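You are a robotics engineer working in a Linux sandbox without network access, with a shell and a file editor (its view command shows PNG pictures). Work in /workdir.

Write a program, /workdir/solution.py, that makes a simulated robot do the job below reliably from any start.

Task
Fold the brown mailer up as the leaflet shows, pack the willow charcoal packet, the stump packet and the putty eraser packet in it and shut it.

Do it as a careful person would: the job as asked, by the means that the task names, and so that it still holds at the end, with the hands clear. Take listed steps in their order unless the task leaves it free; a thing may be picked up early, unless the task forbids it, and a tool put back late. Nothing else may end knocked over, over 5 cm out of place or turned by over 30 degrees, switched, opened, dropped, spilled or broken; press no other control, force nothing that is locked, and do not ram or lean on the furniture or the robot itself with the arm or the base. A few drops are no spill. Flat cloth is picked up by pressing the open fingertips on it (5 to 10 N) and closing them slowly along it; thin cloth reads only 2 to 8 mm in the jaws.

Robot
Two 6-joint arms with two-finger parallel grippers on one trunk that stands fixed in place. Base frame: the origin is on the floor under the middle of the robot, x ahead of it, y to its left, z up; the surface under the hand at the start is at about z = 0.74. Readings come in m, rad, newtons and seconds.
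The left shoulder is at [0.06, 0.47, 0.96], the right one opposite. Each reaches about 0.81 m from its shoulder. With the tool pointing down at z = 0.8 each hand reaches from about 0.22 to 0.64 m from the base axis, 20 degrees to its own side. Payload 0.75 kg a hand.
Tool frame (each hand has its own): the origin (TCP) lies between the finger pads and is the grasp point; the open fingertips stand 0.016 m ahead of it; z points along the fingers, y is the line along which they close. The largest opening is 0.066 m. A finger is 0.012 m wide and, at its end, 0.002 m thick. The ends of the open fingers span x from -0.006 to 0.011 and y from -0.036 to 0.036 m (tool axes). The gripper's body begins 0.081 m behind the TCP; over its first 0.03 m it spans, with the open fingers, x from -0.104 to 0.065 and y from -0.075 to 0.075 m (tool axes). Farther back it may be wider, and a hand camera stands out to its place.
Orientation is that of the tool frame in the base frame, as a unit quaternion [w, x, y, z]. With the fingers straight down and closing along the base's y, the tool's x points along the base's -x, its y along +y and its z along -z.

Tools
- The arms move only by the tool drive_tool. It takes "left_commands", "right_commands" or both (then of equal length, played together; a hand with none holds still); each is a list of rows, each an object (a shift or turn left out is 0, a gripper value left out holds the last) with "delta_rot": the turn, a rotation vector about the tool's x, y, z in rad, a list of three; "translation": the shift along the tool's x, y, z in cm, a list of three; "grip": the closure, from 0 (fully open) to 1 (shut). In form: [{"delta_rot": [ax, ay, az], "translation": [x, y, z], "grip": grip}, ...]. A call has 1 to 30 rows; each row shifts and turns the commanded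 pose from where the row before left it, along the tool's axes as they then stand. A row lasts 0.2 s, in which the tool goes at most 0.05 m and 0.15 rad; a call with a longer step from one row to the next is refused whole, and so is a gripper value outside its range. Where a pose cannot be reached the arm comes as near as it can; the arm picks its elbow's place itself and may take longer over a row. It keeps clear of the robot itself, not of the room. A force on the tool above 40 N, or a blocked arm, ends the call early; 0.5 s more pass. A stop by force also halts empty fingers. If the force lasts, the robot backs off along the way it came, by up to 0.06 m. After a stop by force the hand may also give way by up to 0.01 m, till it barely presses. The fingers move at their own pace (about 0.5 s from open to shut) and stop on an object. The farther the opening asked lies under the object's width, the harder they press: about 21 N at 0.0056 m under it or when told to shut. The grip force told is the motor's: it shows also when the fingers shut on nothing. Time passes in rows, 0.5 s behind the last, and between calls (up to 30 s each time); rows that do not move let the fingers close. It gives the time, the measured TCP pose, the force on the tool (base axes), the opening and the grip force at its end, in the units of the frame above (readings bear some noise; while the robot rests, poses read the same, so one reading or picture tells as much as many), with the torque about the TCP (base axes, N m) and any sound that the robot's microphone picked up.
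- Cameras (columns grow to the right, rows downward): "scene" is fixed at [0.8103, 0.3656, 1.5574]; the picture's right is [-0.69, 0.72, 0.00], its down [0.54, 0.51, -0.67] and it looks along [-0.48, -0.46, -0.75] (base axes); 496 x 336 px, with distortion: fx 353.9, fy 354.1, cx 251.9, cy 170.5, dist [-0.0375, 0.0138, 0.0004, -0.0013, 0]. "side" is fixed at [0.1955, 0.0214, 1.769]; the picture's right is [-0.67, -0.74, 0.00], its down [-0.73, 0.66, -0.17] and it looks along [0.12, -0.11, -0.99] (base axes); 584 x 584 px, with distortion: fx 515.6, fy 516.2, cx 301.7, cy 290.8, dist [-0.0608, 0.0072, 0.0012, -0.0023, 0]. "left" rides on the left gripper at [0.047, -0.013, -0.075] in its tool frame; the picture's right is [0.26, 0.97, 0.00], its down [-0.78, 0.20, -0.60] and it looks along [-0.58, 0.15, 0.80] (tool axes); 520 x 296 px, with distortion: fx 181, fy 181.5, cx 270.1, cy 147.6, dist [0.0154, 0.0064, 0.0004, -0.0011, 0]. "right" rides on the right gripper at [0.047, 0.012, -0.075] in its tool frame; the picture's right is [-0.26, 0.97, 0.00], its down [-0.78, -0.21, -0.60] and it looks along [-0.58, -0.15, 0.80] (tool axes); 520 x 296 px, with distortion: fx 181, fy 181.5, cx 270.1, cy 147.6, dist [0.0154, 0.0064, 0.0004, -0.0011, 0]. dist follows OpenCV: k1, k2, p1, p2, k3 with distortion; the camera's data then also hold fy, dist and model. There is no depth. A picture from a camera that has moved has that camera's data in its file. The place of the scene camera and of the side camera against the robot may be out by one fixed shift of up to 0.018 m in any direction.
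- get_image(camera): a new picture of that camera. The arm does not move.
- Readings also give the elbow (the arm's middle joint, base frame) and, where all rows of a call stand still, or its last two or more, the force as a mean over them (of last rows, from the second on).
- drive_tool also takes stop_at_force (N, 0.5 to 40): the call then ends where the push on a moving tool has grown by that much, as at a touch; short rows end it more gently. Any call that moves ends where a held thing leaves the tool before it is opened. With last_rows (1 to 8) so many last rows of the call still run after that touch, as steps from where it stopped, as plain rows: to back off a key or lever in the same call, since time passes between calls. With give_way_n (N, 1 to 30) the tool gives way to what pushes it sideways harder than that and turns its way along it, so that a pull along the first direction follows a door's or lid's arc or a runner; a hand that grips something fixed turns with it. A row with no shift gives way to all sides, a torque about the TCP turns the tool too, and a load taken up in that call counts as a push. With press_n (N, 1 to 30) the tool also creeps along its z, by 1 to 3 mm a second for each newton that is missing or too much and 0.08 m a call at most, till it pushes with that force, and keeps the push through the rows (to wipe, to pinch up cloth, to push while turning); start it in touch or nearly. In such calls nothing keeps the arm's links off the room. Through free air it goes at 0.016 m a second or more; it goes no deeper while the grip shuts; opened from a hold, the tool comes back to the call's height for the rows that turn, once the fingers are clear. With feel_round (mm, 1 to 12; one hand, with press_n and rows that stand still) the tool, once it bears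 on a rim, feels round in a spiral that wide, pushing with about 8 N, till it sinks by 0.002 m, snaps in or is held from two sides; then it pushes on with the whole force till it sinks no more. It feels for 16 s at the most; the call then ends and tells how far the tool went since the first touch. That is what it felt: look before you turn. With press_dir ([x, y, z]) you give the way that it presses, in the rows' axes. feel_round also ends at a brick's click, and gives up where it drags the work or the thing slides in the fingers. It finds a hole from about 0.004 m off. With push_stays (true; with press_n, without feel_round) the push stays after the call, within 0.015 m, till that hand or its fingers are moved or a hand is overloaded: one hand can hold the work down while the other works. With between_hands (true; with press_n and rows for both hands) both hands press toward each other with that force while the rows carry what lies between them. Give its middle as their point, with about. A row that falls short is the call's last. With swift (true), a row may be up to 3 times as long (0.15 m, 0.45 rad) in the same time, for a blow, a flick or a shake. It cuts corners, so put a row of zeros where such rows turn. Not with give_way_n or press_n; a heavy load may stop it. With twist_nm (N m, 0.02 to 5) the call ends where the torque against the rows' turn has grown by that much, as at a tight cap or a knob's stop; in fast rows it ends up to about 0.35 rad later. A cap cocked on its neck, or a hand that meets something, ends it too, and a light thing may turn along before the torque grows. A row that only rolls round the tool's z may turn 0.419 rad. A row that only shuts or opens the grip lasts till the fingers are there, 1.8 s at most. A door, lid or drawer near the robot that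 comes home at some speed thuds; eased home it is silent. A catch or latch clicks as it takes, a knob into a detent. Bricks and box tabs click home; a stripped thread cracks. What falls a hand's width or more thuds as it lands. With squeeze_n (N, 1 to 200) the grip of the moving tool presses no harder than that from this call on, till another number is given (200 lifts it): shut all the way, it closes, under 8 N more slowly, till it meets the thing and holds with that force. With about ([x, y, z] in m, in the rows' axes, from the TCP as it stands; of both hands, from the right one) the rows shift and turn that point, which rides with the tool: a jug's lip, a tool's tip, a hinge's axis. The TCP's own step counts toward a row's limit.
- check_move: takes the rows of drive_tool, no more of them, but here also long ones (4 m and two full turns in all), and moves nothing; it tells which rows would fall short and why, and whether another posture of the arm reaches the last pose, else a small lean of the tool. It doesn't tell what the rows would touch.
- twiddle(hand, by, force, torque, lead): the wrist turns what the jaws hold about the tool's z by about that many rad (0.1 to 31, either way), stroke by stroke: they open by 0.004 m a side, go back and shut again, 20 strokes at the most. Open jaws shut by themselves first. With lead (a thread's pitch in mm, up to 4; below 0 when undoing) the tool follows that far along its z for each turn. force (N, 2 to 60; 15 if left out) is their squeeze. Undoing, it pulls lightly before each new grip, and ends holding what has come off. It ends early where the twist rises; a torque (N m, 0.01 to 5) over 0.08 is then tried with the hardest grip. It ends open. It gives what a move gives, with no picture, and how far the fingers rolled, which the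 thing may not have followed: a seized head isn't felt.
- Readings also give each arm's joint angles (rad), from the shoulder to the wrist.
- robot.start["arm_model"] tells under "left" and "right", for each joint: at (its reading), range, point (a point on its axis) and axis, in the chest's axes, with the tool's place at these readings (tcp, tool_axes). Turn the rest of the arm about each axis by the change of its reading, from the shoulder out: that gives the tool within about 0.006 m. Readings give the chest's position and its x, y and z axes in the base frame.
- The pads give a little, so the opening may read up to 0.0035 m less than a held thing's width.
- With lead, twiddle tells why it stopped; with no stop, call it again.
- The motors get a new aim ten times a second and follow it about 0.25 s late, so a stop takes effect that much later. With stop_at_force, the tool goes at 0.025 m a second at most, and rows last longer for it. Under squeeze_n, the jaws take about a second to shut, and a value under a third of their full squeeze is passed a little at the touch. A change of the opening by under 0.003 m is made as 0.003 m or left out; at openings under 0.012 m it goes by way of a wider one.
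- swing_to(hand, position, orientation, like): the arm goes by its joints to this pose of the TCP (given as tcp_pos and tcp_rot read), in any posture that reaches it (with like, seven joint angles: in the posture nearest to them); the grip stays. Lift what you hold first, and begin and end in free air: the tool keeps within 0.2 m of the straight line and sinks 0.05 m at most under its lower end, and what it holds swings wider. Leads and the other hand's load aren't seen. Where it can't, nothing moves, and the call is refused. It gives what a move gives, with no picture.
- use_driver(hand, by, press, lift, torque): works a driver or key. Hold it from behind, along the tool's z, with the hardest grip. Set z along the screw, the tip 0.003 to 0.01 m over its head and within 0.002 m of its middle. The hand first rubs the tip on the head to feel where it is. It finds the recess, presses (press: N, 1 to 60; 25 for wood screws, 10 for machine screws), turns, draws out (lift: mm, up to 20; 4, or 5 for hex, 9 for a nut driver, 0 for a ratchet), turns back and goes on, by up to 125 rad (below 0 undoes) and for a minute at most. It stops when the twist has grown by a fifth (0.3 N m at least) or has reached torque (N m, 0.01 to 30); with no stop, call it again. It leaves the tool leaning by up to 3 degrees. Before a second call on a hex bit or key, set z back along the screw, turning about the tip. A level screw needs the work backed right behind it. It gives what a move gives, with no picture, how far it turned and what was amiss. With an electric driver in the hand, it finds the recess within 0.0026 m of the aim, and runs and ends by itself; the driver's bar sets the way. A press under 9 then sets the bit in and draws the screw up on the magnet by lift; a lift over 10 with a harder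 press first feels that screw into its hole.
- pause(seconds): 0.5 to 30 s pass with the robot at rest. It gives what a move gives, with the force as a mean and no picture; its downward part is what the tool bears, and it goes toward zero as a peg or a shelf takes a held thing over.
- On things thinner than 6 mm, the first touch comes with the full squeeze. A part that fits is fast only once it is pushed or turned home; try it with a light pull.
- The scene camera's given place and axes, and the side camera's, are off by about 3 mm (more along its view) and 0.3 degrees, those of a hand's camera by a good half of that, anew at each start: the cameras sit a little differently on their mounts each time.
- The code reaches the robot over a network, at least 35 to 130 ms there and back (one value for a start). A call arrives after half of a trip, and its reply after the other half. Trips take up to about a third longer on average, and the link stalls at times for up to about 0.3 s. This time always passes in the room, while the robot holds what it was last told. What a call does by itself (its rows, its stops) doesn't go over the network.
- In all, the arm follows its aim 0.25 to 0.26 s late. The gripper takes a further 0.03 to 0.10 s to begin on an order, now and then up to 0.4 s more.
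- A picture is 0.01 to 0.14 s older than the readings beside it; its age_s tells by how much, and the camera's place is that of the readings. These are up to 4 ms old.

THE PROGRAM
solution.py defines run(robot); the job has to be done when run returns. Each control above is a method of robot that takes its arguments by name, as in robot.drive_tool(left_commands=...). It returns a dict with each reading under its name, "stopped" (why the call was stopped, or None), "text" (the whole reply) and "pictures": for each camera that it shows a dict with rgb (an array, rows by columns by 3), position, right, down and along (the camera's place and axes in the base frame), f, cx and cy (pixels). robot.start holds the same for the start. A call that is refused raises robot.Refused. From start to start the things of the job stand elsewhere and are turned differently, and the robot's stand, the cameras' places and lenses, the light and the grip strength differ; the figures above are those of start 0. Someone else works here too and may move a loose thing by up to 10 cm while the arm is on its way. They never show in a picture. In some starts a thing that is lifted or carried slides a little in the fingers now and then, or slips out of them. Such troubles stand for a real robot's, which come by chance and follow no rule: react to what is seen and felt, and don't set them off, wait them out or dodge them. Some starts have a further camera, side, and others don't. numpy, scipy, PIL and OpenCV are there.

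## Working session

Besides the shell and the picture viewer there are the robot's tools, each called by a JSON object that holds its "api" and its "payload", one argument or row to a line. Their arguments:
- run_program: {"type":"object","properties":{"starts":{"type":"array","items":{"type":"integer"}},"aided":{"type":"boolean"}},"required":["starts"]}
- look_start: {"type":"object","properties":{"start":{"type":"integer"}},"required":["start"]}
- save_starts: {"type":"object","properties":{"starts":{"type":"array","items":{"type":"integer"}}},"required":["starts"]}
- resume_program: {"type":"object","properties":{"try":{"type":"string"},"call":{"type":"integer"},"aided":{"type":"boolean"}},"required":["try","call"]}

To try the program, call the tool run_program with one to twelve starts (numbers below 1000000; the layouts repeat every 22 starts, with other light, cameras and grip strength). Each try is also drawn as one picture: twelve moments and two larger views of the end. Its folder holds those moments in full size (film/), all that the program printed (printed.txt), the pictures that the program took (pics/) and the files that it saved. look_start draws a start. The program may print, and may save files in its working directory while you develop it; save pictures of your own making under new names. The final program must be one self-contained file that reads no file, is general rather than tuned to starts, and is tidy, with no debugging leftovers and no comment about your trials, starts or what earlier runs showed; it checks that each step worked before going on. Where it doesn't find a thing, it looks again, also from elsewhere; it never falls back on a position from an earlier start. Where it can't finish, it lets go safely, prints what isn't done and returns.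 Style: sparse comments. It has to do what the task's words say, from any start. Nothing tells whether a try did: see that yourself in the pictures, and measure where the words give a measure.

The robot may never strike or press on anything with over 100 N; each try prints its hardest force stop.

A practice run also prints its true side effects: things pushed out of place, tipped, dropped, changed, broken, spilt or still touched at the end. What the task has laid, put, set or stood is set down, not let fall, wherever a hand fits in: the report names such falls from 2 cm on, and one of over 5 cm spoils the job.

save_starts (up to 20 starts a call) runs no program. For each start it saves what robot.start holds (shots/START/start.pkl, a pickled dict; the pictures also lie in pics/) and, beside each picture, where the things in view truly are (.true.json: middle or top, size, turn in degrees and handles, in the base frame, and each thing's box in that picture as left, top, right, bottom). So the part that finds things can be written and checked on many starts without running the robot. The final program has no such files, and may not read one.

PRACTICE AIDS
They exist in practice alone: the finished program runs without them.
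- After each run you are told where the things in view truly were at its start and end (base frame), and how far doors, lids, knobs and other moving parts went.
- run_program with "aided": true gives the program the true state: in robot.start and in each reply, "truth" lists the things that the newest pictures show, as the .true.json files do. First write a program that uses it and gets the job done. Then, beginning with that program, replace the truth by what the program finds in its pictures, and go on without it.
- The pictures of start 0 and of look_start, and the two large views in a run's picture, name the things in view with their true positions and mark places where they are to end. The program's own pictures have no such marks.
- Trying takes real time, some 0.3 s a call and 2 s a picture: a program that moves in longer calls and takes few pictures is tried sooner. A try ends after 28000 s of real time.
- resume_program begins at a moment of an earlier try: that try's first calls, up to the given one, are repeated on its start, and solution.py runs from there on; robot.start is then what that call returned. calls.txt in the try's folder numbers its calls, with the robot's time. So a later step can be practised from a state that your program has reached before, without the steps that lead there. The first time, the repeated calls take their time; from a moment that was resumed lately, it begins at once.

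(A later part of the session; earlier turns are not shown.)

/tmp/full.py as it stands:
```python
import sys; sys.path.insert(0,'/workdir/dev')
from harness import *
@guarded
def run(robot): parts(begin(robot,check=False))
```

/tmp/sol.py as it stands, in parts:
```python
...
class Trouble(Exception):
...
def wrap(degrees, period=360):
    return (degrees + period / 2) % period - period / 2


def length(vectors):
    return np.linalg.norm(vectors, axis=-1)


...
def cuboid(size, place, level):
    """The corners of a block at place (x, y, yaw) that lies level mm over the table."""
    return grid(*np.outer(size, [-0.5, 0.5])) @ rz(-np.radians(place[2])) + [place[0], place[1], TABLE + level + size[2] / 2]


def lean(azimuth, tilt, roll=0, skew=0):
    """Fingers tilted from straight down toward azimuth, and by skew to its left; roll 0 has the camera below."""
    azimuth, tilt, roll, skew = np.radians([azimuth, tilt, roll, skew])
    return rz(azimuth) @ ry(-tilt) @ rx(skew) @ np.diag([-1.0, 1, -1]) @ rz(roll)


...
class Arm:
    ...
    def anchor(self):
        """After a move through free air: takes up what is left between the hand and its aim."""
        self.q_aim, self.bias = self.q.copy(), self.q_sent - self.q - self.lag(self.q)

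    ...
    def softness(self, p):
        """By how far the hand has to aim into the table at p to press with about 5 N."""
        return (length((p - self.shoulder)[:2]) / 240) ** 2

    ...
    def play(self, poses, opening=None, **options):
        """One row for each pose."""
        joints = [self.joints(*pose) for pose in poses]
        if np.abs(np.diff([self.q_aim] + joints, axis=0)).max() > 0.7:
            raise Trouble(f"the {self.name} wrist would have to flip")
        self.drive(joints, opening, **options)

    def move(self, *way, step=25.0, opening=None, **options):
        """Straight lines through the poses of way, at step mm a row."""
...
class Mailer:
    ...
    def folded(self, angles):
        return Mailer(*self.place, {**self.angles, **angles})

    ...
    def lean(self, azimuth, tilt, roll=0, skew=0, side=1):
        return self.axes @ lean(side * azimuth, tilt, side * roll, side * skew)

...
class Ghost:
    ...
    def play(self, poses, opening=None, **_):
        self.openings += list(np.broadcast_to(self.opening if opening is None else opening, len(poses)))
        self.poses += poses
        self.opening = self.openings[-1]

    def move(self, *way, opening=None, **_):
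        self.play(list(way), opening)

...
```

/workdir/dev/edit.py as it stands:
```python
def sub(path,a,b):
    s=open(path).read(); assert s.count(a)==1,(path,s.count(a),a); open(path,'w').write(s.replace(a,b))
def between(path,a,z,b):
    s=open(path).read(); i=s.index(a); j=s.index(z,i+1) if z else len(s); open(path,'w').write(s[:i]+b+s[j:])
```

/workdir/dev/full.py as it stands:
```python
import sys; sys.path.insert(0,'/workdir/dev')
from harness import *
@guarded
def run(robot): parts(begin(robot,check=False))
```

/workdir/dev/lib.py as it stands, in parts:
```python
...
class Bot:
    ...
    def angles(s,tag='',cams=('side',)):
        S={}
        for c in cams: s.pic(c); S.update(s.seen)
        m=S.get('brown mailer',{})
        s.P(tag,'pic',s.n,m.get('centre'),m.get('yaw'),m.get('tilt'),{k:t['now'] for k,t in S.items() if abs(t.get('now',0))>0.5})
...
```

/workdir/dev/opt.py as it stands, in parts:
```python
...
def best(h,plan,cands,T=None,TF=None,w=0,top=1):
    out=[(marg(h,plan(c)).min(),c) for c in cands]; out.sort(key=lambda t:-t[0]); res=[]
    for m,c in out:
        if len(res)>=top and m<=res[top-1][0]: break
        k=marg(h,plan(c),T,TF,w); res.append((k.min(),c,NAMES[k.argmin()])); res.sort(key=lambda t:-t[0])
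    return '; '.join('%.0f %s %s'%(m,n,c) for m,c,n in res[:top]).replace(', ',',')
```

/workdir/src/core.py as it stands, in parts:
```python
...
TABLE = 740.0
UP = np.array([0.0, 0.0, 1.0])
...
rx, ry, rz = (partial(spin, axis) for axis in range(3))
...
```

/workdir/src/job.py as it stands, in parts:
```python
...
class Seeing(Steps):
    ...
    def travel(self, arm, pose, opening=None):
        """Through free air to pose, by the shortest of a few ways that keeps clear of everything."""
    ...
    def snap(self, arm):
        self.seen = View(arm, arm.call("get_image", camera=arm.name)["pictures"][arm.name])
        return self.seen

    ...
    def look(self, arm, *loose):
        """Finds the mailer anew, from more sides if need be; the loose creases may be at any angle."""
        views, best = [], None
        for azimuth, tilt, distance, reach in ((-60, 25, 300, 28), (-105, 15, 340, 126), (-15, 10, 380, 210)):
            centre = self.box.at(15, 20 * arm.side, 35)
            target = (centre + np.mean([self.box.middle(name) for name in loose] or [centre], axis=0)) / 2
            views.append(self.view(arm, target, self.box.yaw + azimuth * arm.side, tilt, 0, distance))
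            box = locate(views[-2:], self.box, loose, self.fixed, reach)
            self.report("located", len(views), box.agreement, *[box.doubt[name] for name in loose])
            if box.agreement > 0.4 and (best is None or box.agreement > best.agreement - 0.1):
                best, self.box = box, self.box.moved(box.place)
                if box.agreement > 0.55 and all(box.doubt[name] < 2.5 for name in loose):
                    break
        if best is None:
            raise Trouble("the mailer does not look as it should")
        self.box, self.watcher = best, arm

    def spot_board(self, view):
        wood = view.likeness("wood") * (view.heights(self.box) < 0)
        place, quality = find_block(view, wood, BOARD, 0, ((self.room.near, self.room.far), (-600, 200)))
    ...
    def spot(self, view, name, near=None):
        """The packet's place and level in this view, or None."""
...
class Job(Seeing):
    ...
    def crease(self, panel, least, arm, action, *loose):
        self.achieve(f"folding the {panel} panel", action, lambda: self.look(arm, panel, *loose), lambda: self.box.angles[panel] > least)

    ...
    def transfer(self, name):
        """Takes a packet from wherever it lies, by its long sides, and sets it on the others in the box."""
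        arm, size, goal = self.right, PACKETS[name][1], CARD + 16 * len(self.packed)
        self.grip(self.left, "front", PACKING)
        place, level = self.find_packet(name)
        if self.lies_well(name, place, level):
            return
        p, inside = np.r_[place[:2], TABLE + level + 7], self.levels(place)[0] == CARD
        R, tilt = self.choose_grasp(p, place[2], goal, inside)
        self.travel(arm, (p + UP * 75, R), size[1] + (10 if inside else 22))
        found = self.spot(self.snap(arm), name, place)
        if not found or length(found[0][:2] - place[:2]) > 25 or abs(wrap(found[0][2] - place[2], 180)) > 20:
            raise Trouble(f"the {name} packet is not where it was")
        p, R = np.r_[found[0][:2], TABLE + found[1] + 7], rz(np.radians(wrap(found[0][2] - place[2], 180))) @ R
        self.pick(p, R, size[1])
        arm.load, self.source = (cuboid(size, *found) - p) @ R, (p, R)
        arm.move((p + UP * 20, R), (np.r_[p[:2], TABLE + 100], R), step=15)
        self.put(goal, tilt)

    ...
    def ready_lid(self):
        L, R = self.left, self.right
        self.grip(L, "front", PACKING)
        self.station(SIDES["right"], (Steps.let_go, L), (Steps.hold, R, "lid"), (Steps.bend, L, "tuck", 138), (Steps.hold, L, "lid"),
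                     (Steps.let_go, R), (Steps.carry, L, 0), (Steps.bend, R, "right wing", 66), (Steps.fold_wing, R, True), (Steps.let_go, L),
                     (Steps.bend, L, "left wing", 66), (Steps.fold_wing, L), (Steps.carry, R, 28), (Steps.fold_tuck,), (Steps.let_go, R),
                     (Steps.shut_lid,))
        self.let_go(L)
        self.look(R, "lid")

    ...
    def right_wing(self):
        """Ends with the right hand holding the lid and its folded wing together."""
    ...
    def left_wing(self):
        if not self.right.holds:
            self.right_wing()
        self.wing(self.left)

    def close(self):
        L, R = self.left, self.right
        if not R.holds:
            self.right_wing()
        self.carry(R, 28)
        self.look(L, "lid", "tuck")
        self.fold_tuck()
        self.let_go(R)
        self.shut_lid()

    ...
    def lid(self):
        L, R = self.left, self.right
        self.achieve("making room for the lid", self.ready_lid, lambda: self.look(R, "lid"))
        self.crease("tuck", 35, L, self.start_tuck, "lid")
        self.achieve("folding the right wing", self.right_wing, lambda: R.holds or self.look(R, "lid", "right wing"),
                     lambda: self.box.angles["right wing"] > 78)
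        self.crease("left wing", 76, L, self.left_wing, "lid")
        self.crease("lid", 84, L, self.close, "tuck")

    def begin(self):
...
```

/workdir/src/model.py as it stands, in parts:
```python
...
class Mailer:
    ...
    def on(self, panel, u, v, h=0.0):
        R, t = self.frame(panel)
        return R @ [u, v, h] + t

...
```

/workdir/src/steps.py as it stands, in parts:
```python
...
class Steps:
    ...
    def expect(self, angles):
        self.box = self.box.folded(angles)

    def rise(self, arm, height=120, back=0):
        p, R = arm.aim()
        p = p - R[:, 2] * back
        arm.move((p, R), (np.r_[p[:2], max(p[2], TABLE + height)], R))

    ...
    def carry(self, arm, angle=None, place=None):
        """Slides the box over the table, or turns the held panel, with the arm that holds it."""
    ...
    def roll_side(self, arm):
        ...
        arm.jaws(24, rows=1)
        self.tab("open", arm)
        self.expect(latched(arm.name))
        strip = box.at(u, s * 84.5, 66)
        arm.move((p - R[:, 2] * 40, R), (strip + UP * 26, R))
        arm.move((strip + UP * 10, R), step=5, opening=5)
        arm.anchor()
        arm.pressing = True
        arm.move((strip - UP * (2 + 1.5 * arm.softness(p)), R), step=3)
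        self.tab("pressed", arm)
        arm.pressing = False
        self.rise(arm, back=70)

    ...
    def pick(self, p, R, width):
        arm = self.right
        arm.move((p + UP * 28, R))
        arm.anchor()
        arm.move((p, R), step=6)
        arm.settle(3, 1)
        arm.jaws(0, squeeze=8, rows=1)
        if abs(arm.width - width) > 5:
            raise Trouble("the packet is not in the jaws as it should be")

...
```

View /workdir/v/a.png

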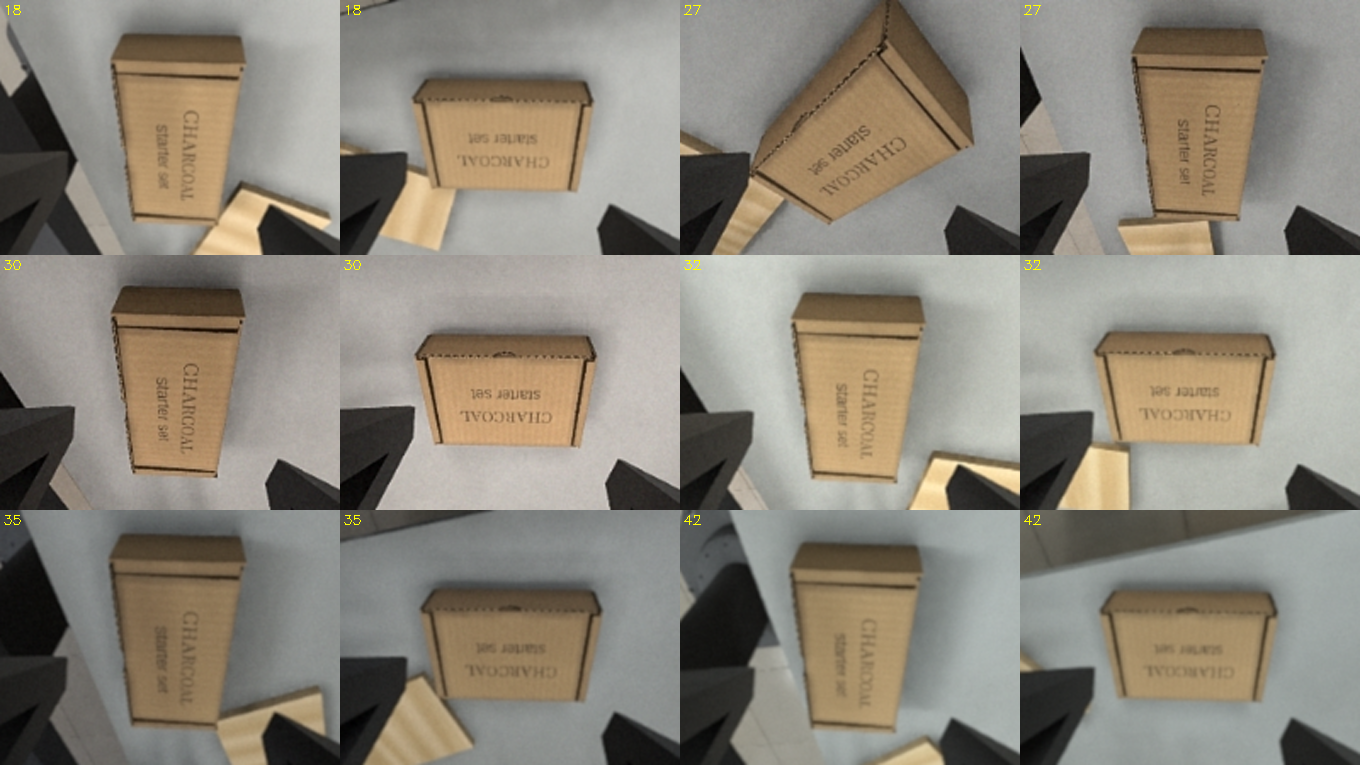

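```bash
cd /workdir; cp -r src old/src_088; python3 - <<'EOF'
import sys; sys.path.insert(0,'/workdir/dev')
from edit import *
S='/workdir/src/steps.py'; J='/workdir/src/job.py'
sub(S,'strip - UP * (2 + 1.5 * arm.softness(p))','strip - UP * (4.5 + 1.3 * arm.softness(p))')
sub(S,'''        arm = self.right
        arm.move((p + UP * 28, R))
        arm.anchor()
        arm.move((p, R), step=6)
''','''        arm = self.right
        arm.anchor()
        arm.move((p, R), step=6)
''')
between(J,'''        found = self.spot(self.snap(arm), name, place)
''','''        self.pick(''','''        for leeway in (25, 8):
            found = self.spot(self.snap(arm), name, place)
            turned = wrap(found[0][2] - place[2], 180) if found else 0
            if not found or length(found[0][:2] - place[:2]) > leeway or abs(turned) > leeway:
                raise Trouble(f"the {name} packet is not where it was")
            place, level = found
            p, R = np.r_[place[:2], TABLE + level + 7], rz(np.radians(turned)) @ R
            arm.move((p + UP * 30, R))
''')
sub(J,'cuboid(size, *found) - p','cuboid(size, place, level) - p')
sub(J,'''        views, best = [], None
''','''        views, best, expected = [], None, self.box.place
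''')
sub(J,'''        self.box, self.watcher = best, arm
''','''        self.box, self.watcher = best, arm
        if arm.other.holds and length((best.place - expected) * [1, 1, 2]) > 35:
            raise Trouble("the mailer is not held as it should be")
''')
sub(J,'''                if box.agreement > 0.55 and all(box.doubt[name] < 2.5 for name in loose):''','''                if box.agreement > 0.55 and all(box.doubt[name] < 2.5 for name in loose[:2]):''')
open(S,'a').write('''
    def press_lid(self):
        arm, box = self.left, self.box
        R = box.lean(-90, 15)
        way = [(box.folded({"lid": a}).on("lid", 190, 20, -1.4), R) for a in np.arange(box.angles["lid"] - 20, 99, 3)]
        self.travel(arm, (way[0][0] + UP * 50, R), 0)
        arm.move(way[0])
        arm.anchor()
        arm.play(way)
        self.rise(arm, 170)
        self.expect({"lid": 90})
''')
sub(J,'''        L, R = self.left, self.right
        if not R.holds:
            self.right_wing()
        self.carry(R, 28)''','''        L, R = self.left, self.right
        if self.box.angles["lid"] > 62:
            return self.press_lid()
        if not R.holds:
            self.right_wing()
        self.carry(R, 28)''')
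sub(J,'''        self.crease("lid", 84, L, self.close, "tuck")
''','''        self.crease("lid", 84, L, self.close)
''')
sub(J,'''            self.right_wing()
        self.carry(R, 28)''','''            self.look(L, "lid", "tuck")
            self.right_wing()
        self.carry(R, 28)''')
EOF
python3 dev/dry.py 3,10; cp dev/full.py solution.py
```

```text
start 3  margins 15 14 16 18 17 16 14 15 18 17 26 15 18 15 18 15 18 12 time 973
start 10  margins 16 21 16 16 15 16 14 15 23 17 26 4 4 4 15 17 15 17 14 time 988
```

{"api": "run_program", "payload": {
  "starts": [44,46,47,48,51,53,55,56,58,59,60,65],
  "aided": true
}}

```text
start 44: the program ran to its end; ended at 859 s after 426 calls; force stops 0; side effects: none; picture: runs/089_start44/film.png
truly, at the start (base frame, m): brown mailer middle [0.308, 0.128, 0.741], turned -89.0 degrees; willow charcoal packet middle [0.372, -0.363, 0.766], turned -179.0 degrees; brown mailer inside top [0.312, 0.128, 0.743], turned -89.0 degrees; stump packet middle [0.37, -0.278, 0.766], turned -179.0 degrees; putty eraser packet middle [0.369, -0.193, 0.766], turned -179.0 degrees; goods board middle [0.37, -0.278, 0.749], turned -179.0 degrees; brown mailer right outer wall middle [0.311, 0.008, 0.741], turned to -0.0 degrees (shut 90.0, open 0.0); brown mailer right back ear middle [0.392, 0.022, 0.741], turned to 0.0 degrees (shut 90.0, open 0.0); brown mailer back wall middle [0.391, 0.13, 0.741], turned to -0.0 degrees (shut 90.0, open 0.0); brown mailer right wall top middle [0.311, -0.027, 0.741], turned to -0.0 degrees (shut 90.0, open 0.0); brown mailer right front ear middle [0.229, 0.019, 0.741], turned to -0.0 degrees (shut 90.0, open 0.0); brown mailer front wall middle [0.226, 0.126, 0.741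], turned to 0.0 degrees (shut 90.0, open 0.0); brown mailer right inner wall middle [0.312, -0.061, 0.741], turned to -0.0 degrees (shut 90.0, open 0.0); brown mailer right lid wing middle [0.475, 0.031, 0.741], turned to 0.0 degrees (shut 90.0, open 0.0); brown mailer lid middle [0.473, 0.131, 0.741], turned to -0.0 degrees (shut 90.0, open 0.0); brown mailer left back ear middle [0.388, 0.237, 0.741], turned to 0.0 degrees (shut 90.0, open 0.0)
truly, at the end (base frame, m): brown mailer middle [0.377, 0.104, 0.742], turned -98.0 degrees; willow charcoal packet middle [0.375, 0.113, 0.751], turned 82.0 degrees; brown mailer inside top [0.381, 0.104, 0.743], turned -98.0 degrees; stump packet middle [0.37, -0.278, 0.766], turned -179.0 degrees; putty eraser packet middle [0.369, -0.193, 0.766], turned -179.0 degrees; goods board middle [0.37, -0.278, 0.749], turned -179.0 degrees; brown mailer left wall top middle [0.388, 0.189, 0.804], turned to 94.8 degrees (shut 90.0, open 0.0); brown mailer left front ear middle [0.36, 0.192, 0.771], turned to 89.5 degrees (shut 90.0, open 0.0)
truly, parts that move: brown mailer right outer wall turns from 90 (shut) to 0 (open) degrees: -0 at the start, -0 to 90.5 on the way, 89.6 at the end; brown mailer right back ear turns from 90 (shut) to 0 (open) degrees: 0 at the start, -12 to 159.1 on the way, 89.4 at the end; brown mailer back wall turns from 90 (shut) to 0 (open) degrees: -0 at the start, -0 to 143.6 on the way, 89.4 at the end; brown mailer right wall top turns from 90 (shut) to 0 (open) degrees: -0 at the start, -0 to 98.6 on the way, 87.2 at the end; brown mailer right front ear turns from 90 (shut) to 0 (open) degrees: -0 at the start, -21.6 to 153.8 on the way, 89.5 at the end; brown mailer front wall turns from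 90 (shut) to 0 (open) degrees: 0 at the start, -0.5 to 145.9 on the way, 90.6 at the end; brown mailer right inner wall turns from 90 (shut) to 0 (open) degrees: -0 at the start, -0 to 109.6 on the way, 92.1 at the end; brown mailer right lid wing turns from 90 (shut) to 0 (open) degrees: 0 at the start, -1.4 to 0 on the way, -1.3 at the end
packing the willow charcoal packet: the right arm was held up: None

start 46: the program ran to its end; ended at 887 s after 423 calls; force stops 0; side effects: none; picture: runs/089_start46/film.png
truly, at the start (base frame, m): brown mailer middle [0.344, 0.077, 0.741], turned -51.0 degrees; willow charcoal packet middle [0.464, -0.286, 0.766], turned -89.0 degrees; brown mailer inside top [0.347, 0.079, 0.743], turned -51.0 degrees; stump packet middle [0.379, -0.287, 0.766], turned -89.0 degrees; putty eraser packet middle [0.294, -0.288, 0.766], turned -89.0 degrees; brown mailer front wall middle [0.279, 0.025, 0.741], turned to 0.0 degrees (shut 90.0, open 0.0); brown mailer back wall middle [0.408, 0.129, 0.741], turned to -0.0 degrees (shut 90.0, open 0.0); goods board middle [0.379, -0.287, 0.749], turned -89.0 degrees; brown mailer right outer wall middle [0.419, -0.016, 0.741], turned to -0.0 degrees (shut 90.0, open 0.0); brown mailer right front ear middle [0.348, -0.058, 0.741], turned to -0.0 degrees (shut 90.0, open 0.0); brown mailer right back ear middle [0.475, 0.045, 0.741], turned to 0.0 degrees (shut 90.0, open 0.0); brown mailer left outer wall middle [0.268, 0.17, 0.741], turned to -0.0 degrees (shut 90.0, open 0.0); brown mailer left front ear middle [0.212, 0.109, 0.741], turned to -0.0 degrees (shut 90.0, open 0.0); brown mailer right wall top middle [0.441, -0.043, 0.741], turned to -0.0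 degrees (shut 90.0, open 0.0); brown mailer left back ear middle [0.339, 0.212, 0.741], turned to 0.0 degrees (shut 90.0, open 0.0); brown mailer left wall top middle [0.246, 0.197, 0.741], turned to -0.0 degrees (shut 90.0, open 0.0)
truly, at the end (base frame, m): brown mailer middle [0.38, 0.089, 0.741], turned -100.0 degrees; willow charcoal packet middle [0.379, 0.099, 0.751], turned -100.0 degrees; brown mailer inside top [0.384, 0.088, 0.743], turned -100.0 degrees; stump packet middle [0.379, -0.287, 0.766], turned -89.0 degrees; putty eraser packet middle [0.294, -0.288, 0.766], turned -89.0 degrees; goods board middle [0.379, -0.287, 0.749], turned -89.0 degrees
truly, parts that move: brown mailer front wall turns from 90 (shut) to 0 (open) degrees: 0 at the start, -1.5 to 145.4 on the way, 90.8 at the end; brown mailer back wall turns from 90 (shut) to 0 (open) degrees: -0 at the start, -0 to 143 on the way, 89.4 at the end; brown mailer right outer wall turns from 90 (shut) to 0 (open) degrees: -0 at the start, -0 to 90.5 on the way, 89.6 at the end; brown mailer right front ear turns from 90 (shut) to 0 (open) degrees: -0 at the start, -20.4 to 155 on the way, 89.5 at the end; brown mailer right back ear turns from 90 (shut) to 0 (open) degrees: 0 at the start, -11 to 158.7 on the way, 89.4 at the end; brown mailer left outer wall turns from 90 (shut) to 0 (open) degrees: -0 at the start, -0 to 90.6 on the way, 89.6 at the end; brown mailer left front ear turns from 90 (shut) to 0 (open) degrees: -0 at the start, -21.3 to 158.4 on the way, 89.5 at the end; brown mailer right wall top turns from 90 (shut) to 0 (open) degrees: -0 at the start, -0 to 98.4 on the way, 93.9 at the end
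packing the willow charcoal packet: the willow charcoal packet is not where it was
packing the willow charcoal packet: the willow charcoal packet is not where it was
packing the willow charcoal packet: the willow charcoal packet is not where it was

start 47: the program ran to its end; ended at 839 s after 392 calls; force stops 0; side effects: none; picture: runs/089_start47/film.png
truly, at the start (base frame, m): brown mailer middle [0.35, 0.108, 0.741], turned -90.0 degrees; willow charcoal packet middle [0.382, -0.224, 0.766], turned 31.0 degrees; brown mailer inside top [0.354, 0.108, 0.743], turned -90.0 degrees; stump packet middle [0.426, -0.297, 0.766], turned 31.0 degrees; putty eraser packet middle [0.47, -0.37, 0.766], turned 31.0 degrees; goods board middle [0.426, -0.297, 0.749], turned 31.0 degrees; brown mailer right outer wall middle [0.351, -0.012, 0.741], turned to -0.0 degrees (shut 90.0, open 0.0); brown mailer right inner wall middle [0.351, -0.08, 0.741], turned to -0.0 degrees (shut 90.0, open 0.0); brown mailer right back ear middle [0.432, 0.001, 0.741], turned to 0.0 degrees (shut 90.0, open 0.0); brown mailer back wall middle [0.433, 0.109, 0.741], turned to -0.0 degrees (shut 90.0, open 0.0); brown mailer right wall top middle [0.351, -0.046, 0.741], turned to -0.0 degrees (shut 90.0, open 0.0); brown mailer right front ear middle [0.269, 0.0, 0.741], turned to -0.0 degrees (shut 90.0, open 0.0); brown mailer front wall middle [0.267, 0.108, 0.741], turned to 0.0 degrees (shut 90.0, open 0.0); brown mailer right lid wing middle [0.515, 0.009, 0.741], turned to 0.0 degrees (shut 90.0, open 0.0); brown mailer lid middle [0.514, 0.109, 0.741], turned to -0.0 degrees (shut 90.0, open 0.0); brown mailer left outer wall middle [0.349, 0.228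, 0.741], turned to -0.0 degrees (shut 90.0, open 0.0)
truly, at the end (base frame, m): brown mailer middle [0.378, 0.093, 0.741], turned -99.0 degrees; willow charcoal packet middle [0.377, 0.102, 0.751], turned -100.0 degrees; brown mailer inside top [0.382, 0.092, 0.743], turned -99.0 degrees; stump packet middle [0.426, -0.297, 0.766], turned 31.0 degrees; putty eraser packet middle [0.47, -0.37, 0.766], turned 31.0 degrees; goods board middle [0.426, -0.297, 0.749], turned 31.0 degrees; brown mailer left wall top middle [0.392, 0.177, 0.805], turned to 89.5 degrees (shut 90.0, open 0.0); brown mailer left front ear middle [0.363, 0.182, 0.771], turned to 89.4 degrees (shut 90.0, open 0.0)
truly, parts that move: brown mailer right outer wall turns from 90 (shut) to 0 (open) degrees: -0 at the start, -0 to 90.5 on the way, 89.6 at the end; brown mailer right inner wall turns from 90 (shut) to 0 (open) degrees: -0 at the start, -0 to 109.2 on the way, 89.4 at the end; brown mailer right back ear turns from 90 (shut) to 0 (open) degrees: 0 at the start, -13.1 to 160.5 on the way, 89.4 at the end; brown mailer back wall turns from 90 (shut) to 0 (open) degrees: -0 at the start, -0 to 143.8 on the way, 89.4 at the end; brown mailer right wall top turns from 90 (shut) to 0 (open) degrees: -0 at the start, -0.1 to 98.6 on the way, 89.9 at the end; brown mailer right front ear turns from 90 (shut) to 0 (open) degrees: -0 at the start, -21.8 to 154.8 on the way, 89.4 at the end; brown mailer front wall turns from 90 (shut) to 0 (open) degrees: 0 at the start, 0 to 146 on the way, 90.4 at the end; brown mailer right lid wing turns from 90 (shut) to 0 (open) degrees: 0 at the start, 0 to 0 on the way, 0 at the end

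start 48: the program ran to its end; ended at 1125 s after 532 calls; force stops 0; side effects: none; picture: runs/089_start48/film.png
truly, at the start (base frame, m): brown mailer middle [0.397, 0.272, 0.741], turned -61.0 degrees; willow charcoal packet middle [0.517, -0.208, 0.766], turned -102.0 degrees; brown mailer inside top [0.401, 0.274, 0.743], turned -61.0 degrees; stump packet middle [0.434, -0.19, 0.766], turned -102.0 degrees; putty eraser packet middle [0.351, -0.172, 0.766], turned -102.0 degrees; goods board middle [0.434, -0.19, 0.749], turned -102.0 degrees; brown mailer front wall middle [0.325, 0.233, 0.741], turned to 0.0 degrees (shut 90.0, open 0.0); brown mailer right outer wall middle [0.455, 0.167, 0.741], turned to -0.0 degrees (shut 90.0, open 0.0); brown mailer right front ear middle [0.377, 0.139, 0.741], turned to -0.0 degrees (shut 90.0, open 0.0); brown mailer back wall middle [0.47, 0.312, 0.741], turned to -0.0 degrees (shut 90.0, open 0.0); brown mailer right wall top middle [0.471, 0.136, 0.741], turned to -0.0 degrees (shut 90.0, open 0.0); brown mailer right back ear middle [0.52, 0.217, 0.741], turned to 0.0 degrees (shut 90.0, open 0.0); brown mailer right inner wall middle [0.488, 0.107, 0.741], turned to -0.0 degrees (shut 90.0, open 0.0); brown mailer left front ear middle [0.274, 0.328, 0.741], turned to -0.0 degrees (shut 90.0, open 0.0); brown mailer left outer wall middle [0.34, 0.378, 0.741], turned to -0.0 degrees (shut 90.0, open 0.0); brown mailer left back ear middle [0.417, 0.406, 0.741], turned to 0.0 degrees (shut 90.0, open 0.0)
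truly, at the end (base frame, m): brown mailer middle [0.391, 0.103, 0.741], turned -105.0 degrees; willow charcoal packet middle [0.386, 0.107, 0.751], turned -107.0 degrees; stump packet middle [0.384, 0.108, 0.767], turned -107.0 degrees; putty eraser packet middle [0.387, 0.111, 0.783], turned -107.0 degrees
truly, parts that move: brown mailer front wall turns from 90 (shut) to 0 (open) degrees: 0 at the start, -0.1 to 145.6 on the way, 89.2 at the end; brown mailer right outer wall turns from 90 (shut) to 0 (open) degrees: -0 at the start, -0 to 90.5 on the way, 89.6 at the end; brown mailer right front ear turns from 90 (shut) to 0 (open) degrees: -0 at the start, -21 to 154.2 on the way, 89.5 at the end; brown mailer back wall turns from 90 (shut) to 0 (open) degrees: -0 at the start, -0 to 143.2 on the way, 91.2 at the end; brown mailer right wall top turns from 90 (shut) to 0 (open) degrees: -0 at the start, -0 to 98.8 on the way, 94 at the end; brown mailer right back ear turns from 90 (shut) to 0 (open) degrees: 0 at the start, -12 to 157.8 on the way, 89.5 at the end; brown mailer right inner wall turns from 90 (shut) to 0 (open) degrees: -0 at the start, -0 to 109.5 on the way, 85.3 at the end; brown mailer left front ear turns from 90 (shut) to 0 (open) degrees: -0 at the start, -23.7 to 154.8 on the way, 89.5 at the end

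start 51: the program ran to its end; ended at 666 s after 312 calls; force stops 0; side effects: none; picture: runs/089_start51/film.png
truly, at the start (base frame, m): brown mailer middle [0.399, 0.201, 0.741], turned -68.0 degrees; willow charcoal packet middle [0.345, -0.272, 0.766], turned 97.0 degrees; brown mailer inside top [0.403, 0.202, 0.743], turned -68.0 degrees; stump packet middle [0.429, -0.262, 0.766], turned 97.0 degrees; putty eraser packet middle [0.513, -0.251, 0.766], turned 97.0 degrees; goods board middle [0.429, -0.262, 0.749], turned 97.0 degrees; brown mailer right front ear middle [0.364, 0.07, 0.741], turned to -0.0 degrees (shut 90.0, open 0.0); brown mailer front wall middle [0.323, 0.17, 0.741], turned to 0.0 degrees (shut 90.0, open 0.0); brown mailer right outer wall middle [0.444, 0.089, 0.741], turned to -0.0 degrees (shut 90.0, open 0.0); brown mailer right wall top middle [0.457, 0.057, 0.741], turned to -0.0 degrees (shut 90.0, open 0.0); brown mailer right inner wall middle [0.47, 0.026, 0.741], turned to -0.0 degrees (shut 90.0, open 0.0); brown mailer left front ear middle [0.283, 0.27, 0.741], turned to -0.0 degrees (shut 90.0, open 0.0); brown mailer right back ear middle [0.515, 0.132, 0.741], turned to 0.0 degrees (shut 90.0, open 0.0); brown mailer left outer wall middle [0.354, 0.312, 0.741], turned to -0.0 degrees (shut 90.0, open 0.0); brown mailer back wall middle [0.476, 0.232, 0.741], turned to -0.0 degrees (shut 90.0, open 0.0); brown mailer left wall top middle [0.341, 0.344, 0.741], turned to -0.0 degrees (shut 90.0, open 0.0)
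truly, at the end (base frame, m): brown mailer middle [0.398, 0.135, 0.741], turned -90.0 degrees; willow charcoal packet middle [0.345, -0.272, 0.766], turned 97.0 degrees; brown mailer inside top [0.402, 0.135, 0.743], turned -90.0 degrees; stump packet middle [0.429, -0.262, 0.766], turned 97.0 degrees; putty eraser packet middle [0.513, -0.251, 0.766], turned 97.0 degrees; brown mailer left lid wing middle [0.45, 0.235, 0.854], turned to 0.1 degrees (shut 90.0, open 0.0); goods board middle [0.429, -0.262, 0.749], turned 97.0 degrees; brown mailer left wall top middle [0.398, 0.22, 0.806], turned to 69.7 degrees (shut 90.0, open 0.0); brown mailer left front ear middle [0.367, 0.22, 0.773], turned to 89.5 degrees (shut 90.0, open 0.0); brown mailer left outer wall middle [0.398, 0.224, 0.773], turned to 89.8 degrees (shut 90.0, open 0.0); brown mailer left inner wall middle [0.398, 0.216, 0.776], turned to 108.4 degrees (shut 90.0, open 0.0); brown mailer left back ear middle [0.427, 0.22, 0.772], turned to 89.5 degrees (shut 90.0, open 0.0)
truly, parts that move: brown mailer right front ear turns from 90 (shut) to 0 (open) degrees: -0 at the start, -19.3 to 1 on the way, -8.2 at the end; brown mailer front wall turns from 90 (shut) to 0 (open) degrees: 0 at the start, 0 to 145 on the way, 86.3 at the end; brown mailer right outer wall turns from 90 (shut) to 0 (open) degrees: -0 at the start, -0 to 1 on the way, 0.3 at the end; brown mailer right wall top turns from 90 (shut) to 0 (open) degrees: -0 at the start, -0.1 to -0 on the way, -0.1 at the end; brown mailer right inner wall turns from 90 (shut) to 0 (open) degrees: -0 at the start, -0.3 to -0 on the way, -0.2 at the end; brown mailer left front ear turns from 90 (shut) to 0 (open) degrees: -0 at the start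, -21.3 to 168.6 on the way, 89.5 at the end; brown mailer right back ear turns from 90 (shut) to 0 (open) degrees: 0 at the start, -10.3 to 0.6 on the way, -1.1 at the end; brown mailer left outer wall turns from 90 (shut) to 0 (open) degrees: -0 at the start, -0 to 90.4 on the way, 89.8 at the end
finding the mailer: the pictures of the flat mailer do not agree
rolling in the left wall: the left arm was held up: stopped in row 1 (left hand): the held thing left the tool; the commanded pose is now the measured one
rolling in the left wall: the right arm cannot reach [424. 169. 785.]
rolling in the left wall: the right arm cannot reach [448. 153. 785.]
rolling in the left wall: the right arm cannot reach [424. 169. 785.]

start 53: the program ran to its end; ended at 1190 s after 563 calls; force stops 0; side effects: none; picture: runs/089_start53/film.png
truly, at the start (base frame, m): brown mailer middle [0.35, 0.115, 0.741], turned -91.0 degrees; willow charcoal packet middle [0.405, -0.318, 0.766], turned 128.0 degrees; brown mailer inside top [0.354, 0.115, 0.743], turned -91.0 degrees; stump packet middle [0.472, -0.266, 0.766], turned 128.0 degrees; putty eraser packet middle [0.539, -0.213, 0.766], turned 128.0 degrees; brown mailer right front ear middle [0.266, 0.01, 0.741], turned to -0.0 degrees (shut 90.0, open 0.0); brown mailer front wall middle [0.267, 0.117, 0.741], turned to 0.0 degrees (shut 90.0, open 0.0); brown mailer right outer wall middle [0.347, -0.005, 0.741], turned to -0.0 degrees (shut 90.0, open 0.0); brown mailer right wall top middle [0.346, -0.04, 0.741], turned to -0.0 degrees (shut 90.0, open 0.0); goods board middle [0.472, -0.266, 0.749], turned 128.0 degrees; brown mailer right inner wall middle [0.345, -0.073, 0.741], turned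 to -0.0 degrees (shut 90.0, open 0.0); brown mailer right back ear middle [0.429, 0.006, 0.741], turned to 0.0 degrees (shut 90.0, open 0.0); brown mailer back wall middle [0.433, 0.113, 0.741], turned to -0.0 degrees (shut 90.0, open 0.0); brown mailer left front ear middle [0.271, 0.225, 0.741], turned to -0.0 degrees (shut 90.0, open 0.0); brown mailer left outer wall middle [0.353, 0.235, 0.741], turned to -0.0 degrees (shut 90.0, open 0.0); brown mailer left back ear middle [0.434, 0.221, 0.741], turned to 0.0 degrees (shut 90.0, open 0.0)
truly, at the end (base frame, m): brown mailer middle [0.381, 0.101, 0.741], turned -99.0 degrees; willow charcoal packet middle [0.378, 0.107, 0.751], turned 81.0 degrees; brown mailer inside top [0.385, 0.1, 0.743], turned -99.0 degrees; stump packet middle [0.379, 0.106, 0.767], turned 81.0 degrees; putty eraser packet middle [0.38, 0.106, 0.783], turned 80.0 degrees; goods board middle [0.472, -0.266, 0.749], turned 128.0 degrees; brown mailer left wall top middle [0.394, 0.185, 0.804], turned to 93.1 degrees (shut 90.0, open 0.0); brown mailer left front ear middle [0.366, 0.189, 0.772], turned to 89.5 degrees (shut 90.0, open 0.0)
truly, parts that move: brown mailer right front ear turns from 90 (shut) to 0 (open) degrees: -0 at the start, -19.1 to 153.8 on the way, 89.4 at the end; brown mailer front wall turns from 90 (shut) to 0 (open) degrees: 0 at the start, 0 to 144.9 on the way, 89.2 at the end; brown mailer right outer wall turns from 90 (shut) to 0 (open) degrees: -0 at the start, -0.1 to 90.5 on the way, 89.6 at the end; brown mailer right wall top turns from 90 (shut) to 0 (open) degrees: -0 at the start, -0.1 to 98.5 on the way, 90.1 at the end; brown mailer right inner wall turns from 90 (shut) to 0 (open) degrees: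 -0 at the start, -0 to 109.8 on the way, 89.3 at the end; brown mailer right back ear turns from 90 (shut) to 0 (open) degrees: 0 at the start, -10.3 to 160 on the way, 89.5 at the end; brown mailer back wall turns from 90 (shut) to 0 (open) degrees: -0 at the start, -0 to 142.6 on the way, 91.2 at the end; brown mailer left front ear turns from 90 (shut) to 0 (open) degrees: -0 at the start, -23.2 to 159.8 on the way, 89.5 at the end
finding the mailer: the pictures of the flat mailer do not agree

start 55: the program ran to its end; ended at 1030 s after 498 calls; force stops 0; side effects: none; picture: runs/089_start55/film.png
truly, at the start (base frame, m): brown mailer middle [0.404, 0.123, 0.741], turned -85.0 degrees; willow charcoal packet middle [0.483, -0.391, 0.766], turned -137.0 degrees; brown mailer inside top [0.408, 0.124, 0.743], turned -85.0 degrees; stump packet middle [0.425, -0.329, 0.766], turned -137.0 degrees; putty eraser packet middle [0.367, -0.267, 0.766], turned -137.0 degrees; goods board middle [0.425, -0.329, 0.749], turned -137.0 degrees; brown mailer right front ear middle [0.332, 0.01, 0.741], turned to -0.0 degrees (shut 90.0, open 0.0); brown mailer front wall middle [0.322, 0.117, 0.741], turned to 0.0 degrees (shut 90.0, open 0.0); brown mailer right outer wall middle [0.414, 0.004, 0.741], turned to -0.0 degrees (shut 90.0, open 0.0); brown mailer right wall top middle [0.417, -0.031, 0.741], turned to -0.0 degrees (shut 90.0, open 0.0); brown mailer right inner wall middle [0.42, -0.065, 0.741], turned to -0.0 degrees (shut 90.0, open 0.0); brown mailer left front ear middle [0.314, 0.224, 0.741], turned to -0.0 degrees (shut 90.0, open 0.0); brown mailer right back ear middle [0.494, 0.023, 0.741], turned to 0.0 degrees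 (shut 90.0, open 0.0); brown mailer back wall middle [0.487, 0.13, 0.741], turned to -0.0 degrees (shut 90.0, open 0.0); brown mailer left outer wall middle [0.394, 0.243, 0.741], turned to -0.0 degrees (shut 90.0, open 0.0); brown mailer left wall top middle [0.391, 0.278, 0.741], turned to -0.0 degrees (shut 90.0, open 0.0)
truly, at the end (base frame, m): brown mailer middle [0.368, 0.105, 0.741], turned -100.0 degrees; willow charcoal packet middle [0.362, 0.108, 0.751], turned -100.0 degrees; stump packet middle [0.363, 0.11, 0.767], turned 79.0 degrees; putty eraser packet middle [0.362, 0.111, 0.783], turned 79.0 degrees; goods board middle [0.425, -0.329, 0.749], turned -137.0 degrees; brown mailer left wall top middle [0.384, 0.188, 0.804], turned to 94.7 degrees (shut 90.0, open 0.0); brown mailer left front ear middle [0.355, 0.194, 0.772], turned to 89.5 degrees (shut 90.0, open 0.0)
truly, parts that move: brown mailer right front ear turns from 90 (shut) to 0 (open) degrees: -0 at the start, -17.9 to 154.8 on the way, 89.5 at the end; brown mailer front wall turns from 90 (shut) to 0 (open) degrees: 0 at the start, 0 to 144.4 on the way, 89.2 at the end; brown mailer right outer wall turns from 90 (shut) to 0 (open) degrees: -0 at the start, -0 to 90.5 on the way, 89.6 at the end; brown mailer right wall top turns from 90 (shut) to 0 (open) degrees: -0 at the start, -0 to 98.5 on the way, 88.5 at the end; brown mailer right inner wall turns from 90 (shut) to 0 (open) degrees: -0 at the start, -0.1 to 109.2 on the way, 90.8 at the end; brown mailer left front ear turns from 90 (shut) to 0 (open) degrees: -0 at the start, -18.8 to 157.7 on the way, 89.5 at the end; brown mailer right back ear turns from 90 (shut) to 0 (open) degrees: 0 at the start, -10.3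 to 166.4 on the way, 89.5 at the end; brown mailer back wall turns from 90 (shut) to 0 (open) degrees: -0 at the start, -0 to 142.5 on the way, 91.2 at the end

start 56: the program ran to its end; ended at 1031 s after 493 calls; force stops 0; side effects: none; picture: runs/089_start56/film.png
truly, at the start (base frame, m): brown mailer middle [0.353, 0.142, 0.741], turned -91.0 degrees; willow charcoal packet middle [0.336, -0.182, 0.766], turned 25.0 degrees; brown mailer inside top [0.357, 0.142, 0.743], turned -91.0 degrees; stump packet middle [0.372, -0.26, 0.766], turned 25.0 degrees; putty eraser packet middle [0.408, -0.337, 0.766], turned 25.0 degrees; goods board middle [0.372, -0.26, 0.749], turned 25.0 degrees; brown mailer right outer wall middle [0.35, 0.022, 0.741], turned to -0.0 degrees (shut 90.0, open 0.0); brown mailer right front ear middle [0.269, 0.036, 0.741], turned to -0.0 degrees (shut 90.0, open 0.0); brown mailer right wall top middle [0.35, -0.013, 0.741], turned to -0.0 degrees (shut 90.0, open 0.0); brown mailer front wall middle [0.271, 0.144, 0.741], turned to 0.0 degrees (shut 90.0, open 0.0); brown mailer right back ear middle [0.432, 0.033, 0.741], turned to 0.0 degrees (shut 90.0, open 0.0); brown mailer back wall middle [0.436, 0.14, 0.741], turned to -0.0 degrees (shut 90.0, open 0.0); brown mailer right inner wall middle [0.349, -0.047, 0.741], turned to -0.0 degrees (shut 90.0, open 0.0); brown mailer right lid wing middle [0.515, 0.038, 0.741], turned to 0.0 degrees (shut 90.0, open 0.0); brown mailer lid middle [0.518, 0.138, 0.741], turned to -0.0 degrees (shut 90.0, open 0.0); brown mailer left outer wall middle [0.356, 0.262, 0.741], turned to -0.0 degrees (shut 90.0, open 0.0)
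truly, at the end (base frame, m): brown mailer middle [0.371, 0.095, 0.741], turned -103.0 degrees; willow charcoal packet middle [0.366, 0.098, 0.751], turned -104.0 degrees; brown mailer inside top [0.375, 0.094, 0.743], turned -103.0 degrees; stump packet middle [0.366, 0.099, 0.767], turned -105.0 degrees; putty eraser packet middle [0.367, 0.1, 0.783], turned -104.0 degrees; goods board middle [0.372, -0.26, 0.749], turned 25.0 degrees; brown mailer left wall top middle [0.389, 0.178, 0.804], turned to 93.3 degrees (shut 90.0, open 0.0)
truly, parts that move: brown mailer right outer wall turns from 90 (shut) to 0 (open) degrees: -0 at the start, -0 to 90.5 on the way, 89.6 at the end; brown mailer right front ear turns from 90 (shut) to 0 (open) degrees: -0 at the start, -21.3 to 155.1 on the way, 89.5 at the end; brown mailer right wall top turns from 90 (shut) to 0 (open) degrees: -0 at the start, -0.1 to 98.5 on the way, 85 at the end; brown mailer front wall turns from 90 (shut) to 0 (open) degrees: 0 at the start, 0 to 145.8 on the way, 89.2 at the end; brown mailer right back ear turns from 90 (shut) to 0 (open) degrees: 0 at the start, -13.3 to 159 on the way, 89.5 at the end; brown mailer back wall turns from 90 (shut) to 0 (open) degrees: -0 at the start, -0 to 143.7 on the way, 91.2 at the end; brown mailer right inner wall turns from 90 (shut) to 0 (open) degrees: -0 at the start, -0 to 109.4 on the way, 94.3 at the end; brown mailer right lid wing turns from 90 (shut) to 0 (open) degrees: 0 at the start, 0 to 172 on the way, 103.3 at the end

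start 58: the program ran to its end; ended at 1275 s after 662 calls; force stops 0; side effects: none; picture: runs/089_start58/film.png
truly, at the start (base frame, m): brown mailer middle [0.346, 0.265, 0.741], turned -97.0 degrees; willow charcoal packet middle [0.578, -0.12, 0.766], turned -81.0 degrees; brown mailer inside top [0.35, 0.265, 0.743], turned -97.0 degrees; stump packet middle [0.494, -0.134, 0.766], turned -81.0 degrees; putty eraser packet middle [0.41, -0.147, 0.766], turned -81.0 degrees; brown mailer right inner wall middle [0.323, 0.078, 0.741], turned to -0.0 degrees (shut 90.0, open 0.0); goods board middle [0.494, -0.134, 0.749], turned -81.0 degrees; brown mailer right back ear middle [0.414, 0.149, 0.741], turned to 0.0 degrees (shut 90.0, open 0.0); brown mailer right outer wall middle [0.331, 0.146, 0.741], turned to -0.0 degrees (shut 90.0, open 0.0); brown mailer back wall middle [0.428, 0.255, 0.741], turned to -0.0 degrees (shut 90.0, open 0.0); brown mailer right wall top middle [0.327, 0.111, 0.741], turned to -0.0 degrees (shut 90.0, open 0.0); brown mailer right front ear middle [0.252, 0.168, 0.741], turned to -0.0 degrees (shut 90.0, open 0.0); brown mailer right lid wing middle [0.497, 0.146, 0.741], turned to 0.0 degrees (shut 90.0, open 0.0); brown mailer front wall middle [0.264, 0.275, 0.741], turned to 0.0 degrees (shut 90.0, open 0.0); brown mailer lid middle [0.509, 0.246, 0.741], turned to -0.0 degrees (shut 90.0, open 0.0); brown mailer left back ear middle [0.439, 0.362, 0.741], turned to 0.0 degrees (shut 90.0, open 0.0)
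truly, at the end (base frame, m): brown mailer middle [0.375, 0.138, 0.741], turned -103.0 degrees; willow charcoal packet middle [0.368, 0.142, 0.751], turned -102.0 degrees; stump packet middle [0.369, 0.145, 0.767], turned -102.0 degrees; putty eraser packet middle [0.368, 0.146, 0.783], turned -103.0 degrees; brown mailer left wall top middle [0.394, 0.221, 0.804], turned to 94.6 degrees (shut 90.0, open 0.0); brown mailer left front ear middle [0.366, 0.228, 0.772], turned to 89.5 degrees (shut 90.0, open 0.0); brown mailer left outer wall middle [0.395, 0.224, 0.773], turned to 89.6 degrees (shut 90.0, open 0.0); brown mailer left inner wall middle [0.393, 0.217, 0.773], turned to 84.7 degrees (shut 90.0, open 0.0); brown mailer left lid wing middle [0.394, 0.213, 0.779], turned to 89.0 degrees (shut 90.0, open 0.0); brown mailer left back ear middle [0.422, 0.215, 0.771], turned to 89.5 degrees (shut 90.0, open 0.0)
truly, parts that move: brown mailer right inner wall turns from 90 (shut) to 0 (open) degrees: -0 at the start, -0 to 108.5 on the way, 87.9 at the end; brown mailer right back ear turns from 90 (shut) to 0 (open) degrees: 0 at the start, -11.8 to 161.8 on the way, 89.5 at the end; brown mailer right outer wall turns from 90 (shut) to 0 (open) degrees: -0 at the start, -0.6 to 90.5 on the way, 89.6 at the end; brown mailer back wall turns from 90 (shut) to 0 (open) degrees: -0 at the start, -0 to 143.1 on the way, 91.2 at the end; brown mailer right wall top turns from 90 (shut) to 0 (open) degrees: -0 at the start, -0 to 98.5 on the way, 91.4 at the end; brown mailer right front ear turns from 90 (shut) to 0 (open) degrees: -0 at the start, -20.7 to 154.4 on the way, 89.5 at the end; brown mailer right lid wing turns from 90 (shut) to 0 (open) degrees: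 0 at the start, 0 to 172 on the way, 103.3 at the end; brown mailer front wall turns from 90 (shut) to 0 (open) degrees: 0 at the start, 0 to 145.5 on the way, 89.2 at the end
folding the tuck panel: the left hand did not get hold of the tuck
folding the lid panel: the right arm was held up: stopped in row 1 (left hand): the held thing left the tool; the commanded pose is now the measured one

start 59: the program ran to its end; ended at 874 s after 430 calls; force stops 0; side effects: none; picture: runs/089_start59/film.png
truly, at the start (base frame, m): brown mailer middle [0.351, 0.236, 0.741], turned -123.0 degrees; willow charcoal packet middle [0.495, -0.308, 0.766], turned -175.0 degrees; brown mailer inside top [0.355, 0.234, 0.743], turned -123.0 degrees; stump packet middle [0.487, -0.223, 0.766], turned -175.0 degrees; putty eraser packet middle [0.479, -0.138, 0.766], turned -175.0 degrees; brown mailer right back ear middle [0.361, 0.101, 0.741], turned to 0.0 degrees (shut 90.0, open 0.0); brown mailer right outer wall middle [0.286, 0.135, 0.741], turned to -0.0 degrees (shut 90.0, open 0.0); brown mailer right wall top middle [0.267, 0.106, 0.741], turned to -0.0 degrees (shut 90.0, open 0.0); brown mailer right inner wall middle [0.249, 0.077, 0.741], turned to -0.0 degrees (shut 90.0, open 0.0); brown mailer back wall middle [0.421, 0.191, 0.741], turned to -0.0 degrees (shut 90.0, open 0.0); brown mailer right lid wing middle [0.435, 0.063, 0.741], turned to 0.0 degrees (shut 90.0, open 0.0); brown mailer right front ear middle [0.224, 0.19, 0.741], turned to -0.0 degrees (shut 90.0, open 0.0); brown mailer lid middle [0.489, 0.146, 0.741], turned to -0.0 degrees (shut 90.0, open 0.0); brown mailer front wall middle [0.282, 0.281, 0.741],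 turned to 0.0 degrees (shut 90.0, open 0.0); brown mailer left back ear middle [0.478, 0.282, 0.741], turned to 0.0 degrees (shut 90.0, open 0.0); brown mailer tuck flap middle [0.554, 0.104, 0.741], turned to -0.0 degrees (shut 90.0, open 0.0)
truly, at the end (base frame, m): brown mailer middle [0.368, 0.088, 0.741], turned -99.0 degrees; willow charcoal packet middle [0.368, 0.095, 0.751], turned -99.0 degrees; brown mailer inside top [0.372, 0.088, 0.743], turned -99.0 degrees; stump packet middle [0.487, -0.223, 0.766], turned -175.0 degrees; putty eraser packet middle [0.479, -0.138, 0.766], turned -175.0 degrees; brown mailer left wall top middle [0.381, 0.172, 0.805], turned to 84.9 degrees (shut 90.0, open 0.0)
truly, parts that move: brown mailer right back ear turns from 90 (shut) to 0 (open) degrees: 0 at the start, -9.5 to 167 on the way, 89.5 at the end; brown mailer right outer wall turns from 90 (shut) to 0 (open) degrees: -0 at the start, -0 to 90.5 on the way, 89.6 at the end; brown mailer right wall top turns from 90 (shut) to 0 (open) degrees: -0 at the start, -0 to 98.5 on the way, 86.7 at the end; brown mailer right inner wall turns from 90 (shut) to 0 (open) degrees: -0 at the start, -0 to 109.7 on the way, 92.6 at the end; brown mailer back wall turns from 90 (shut) to 0 (open) degrees: -0 at the start, -0 to 142.3 on the way, 89.3 at the end; brown mailer right lid wing turns from 90 (shut) to 0 (open) degrees: 0 at the start, 0 to 0.2 on the way, 0.2 at the end; brown mailer right front ear turns from 90 (shut) to 0 (open) degrees: -0 at the start, -20.5 to 154.8 on the way, 89.5 at the end; brown mailer lid turns from 90 (shut) to 0 (open) degrees: -0 at the start, -76.9 to 0.1 on the way, -38.5 at the end

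start 60: the program ran to its end; ended at 1083 s after 532 calls; force stops 0; side effects: none; picture: runs/089_start60/film.png
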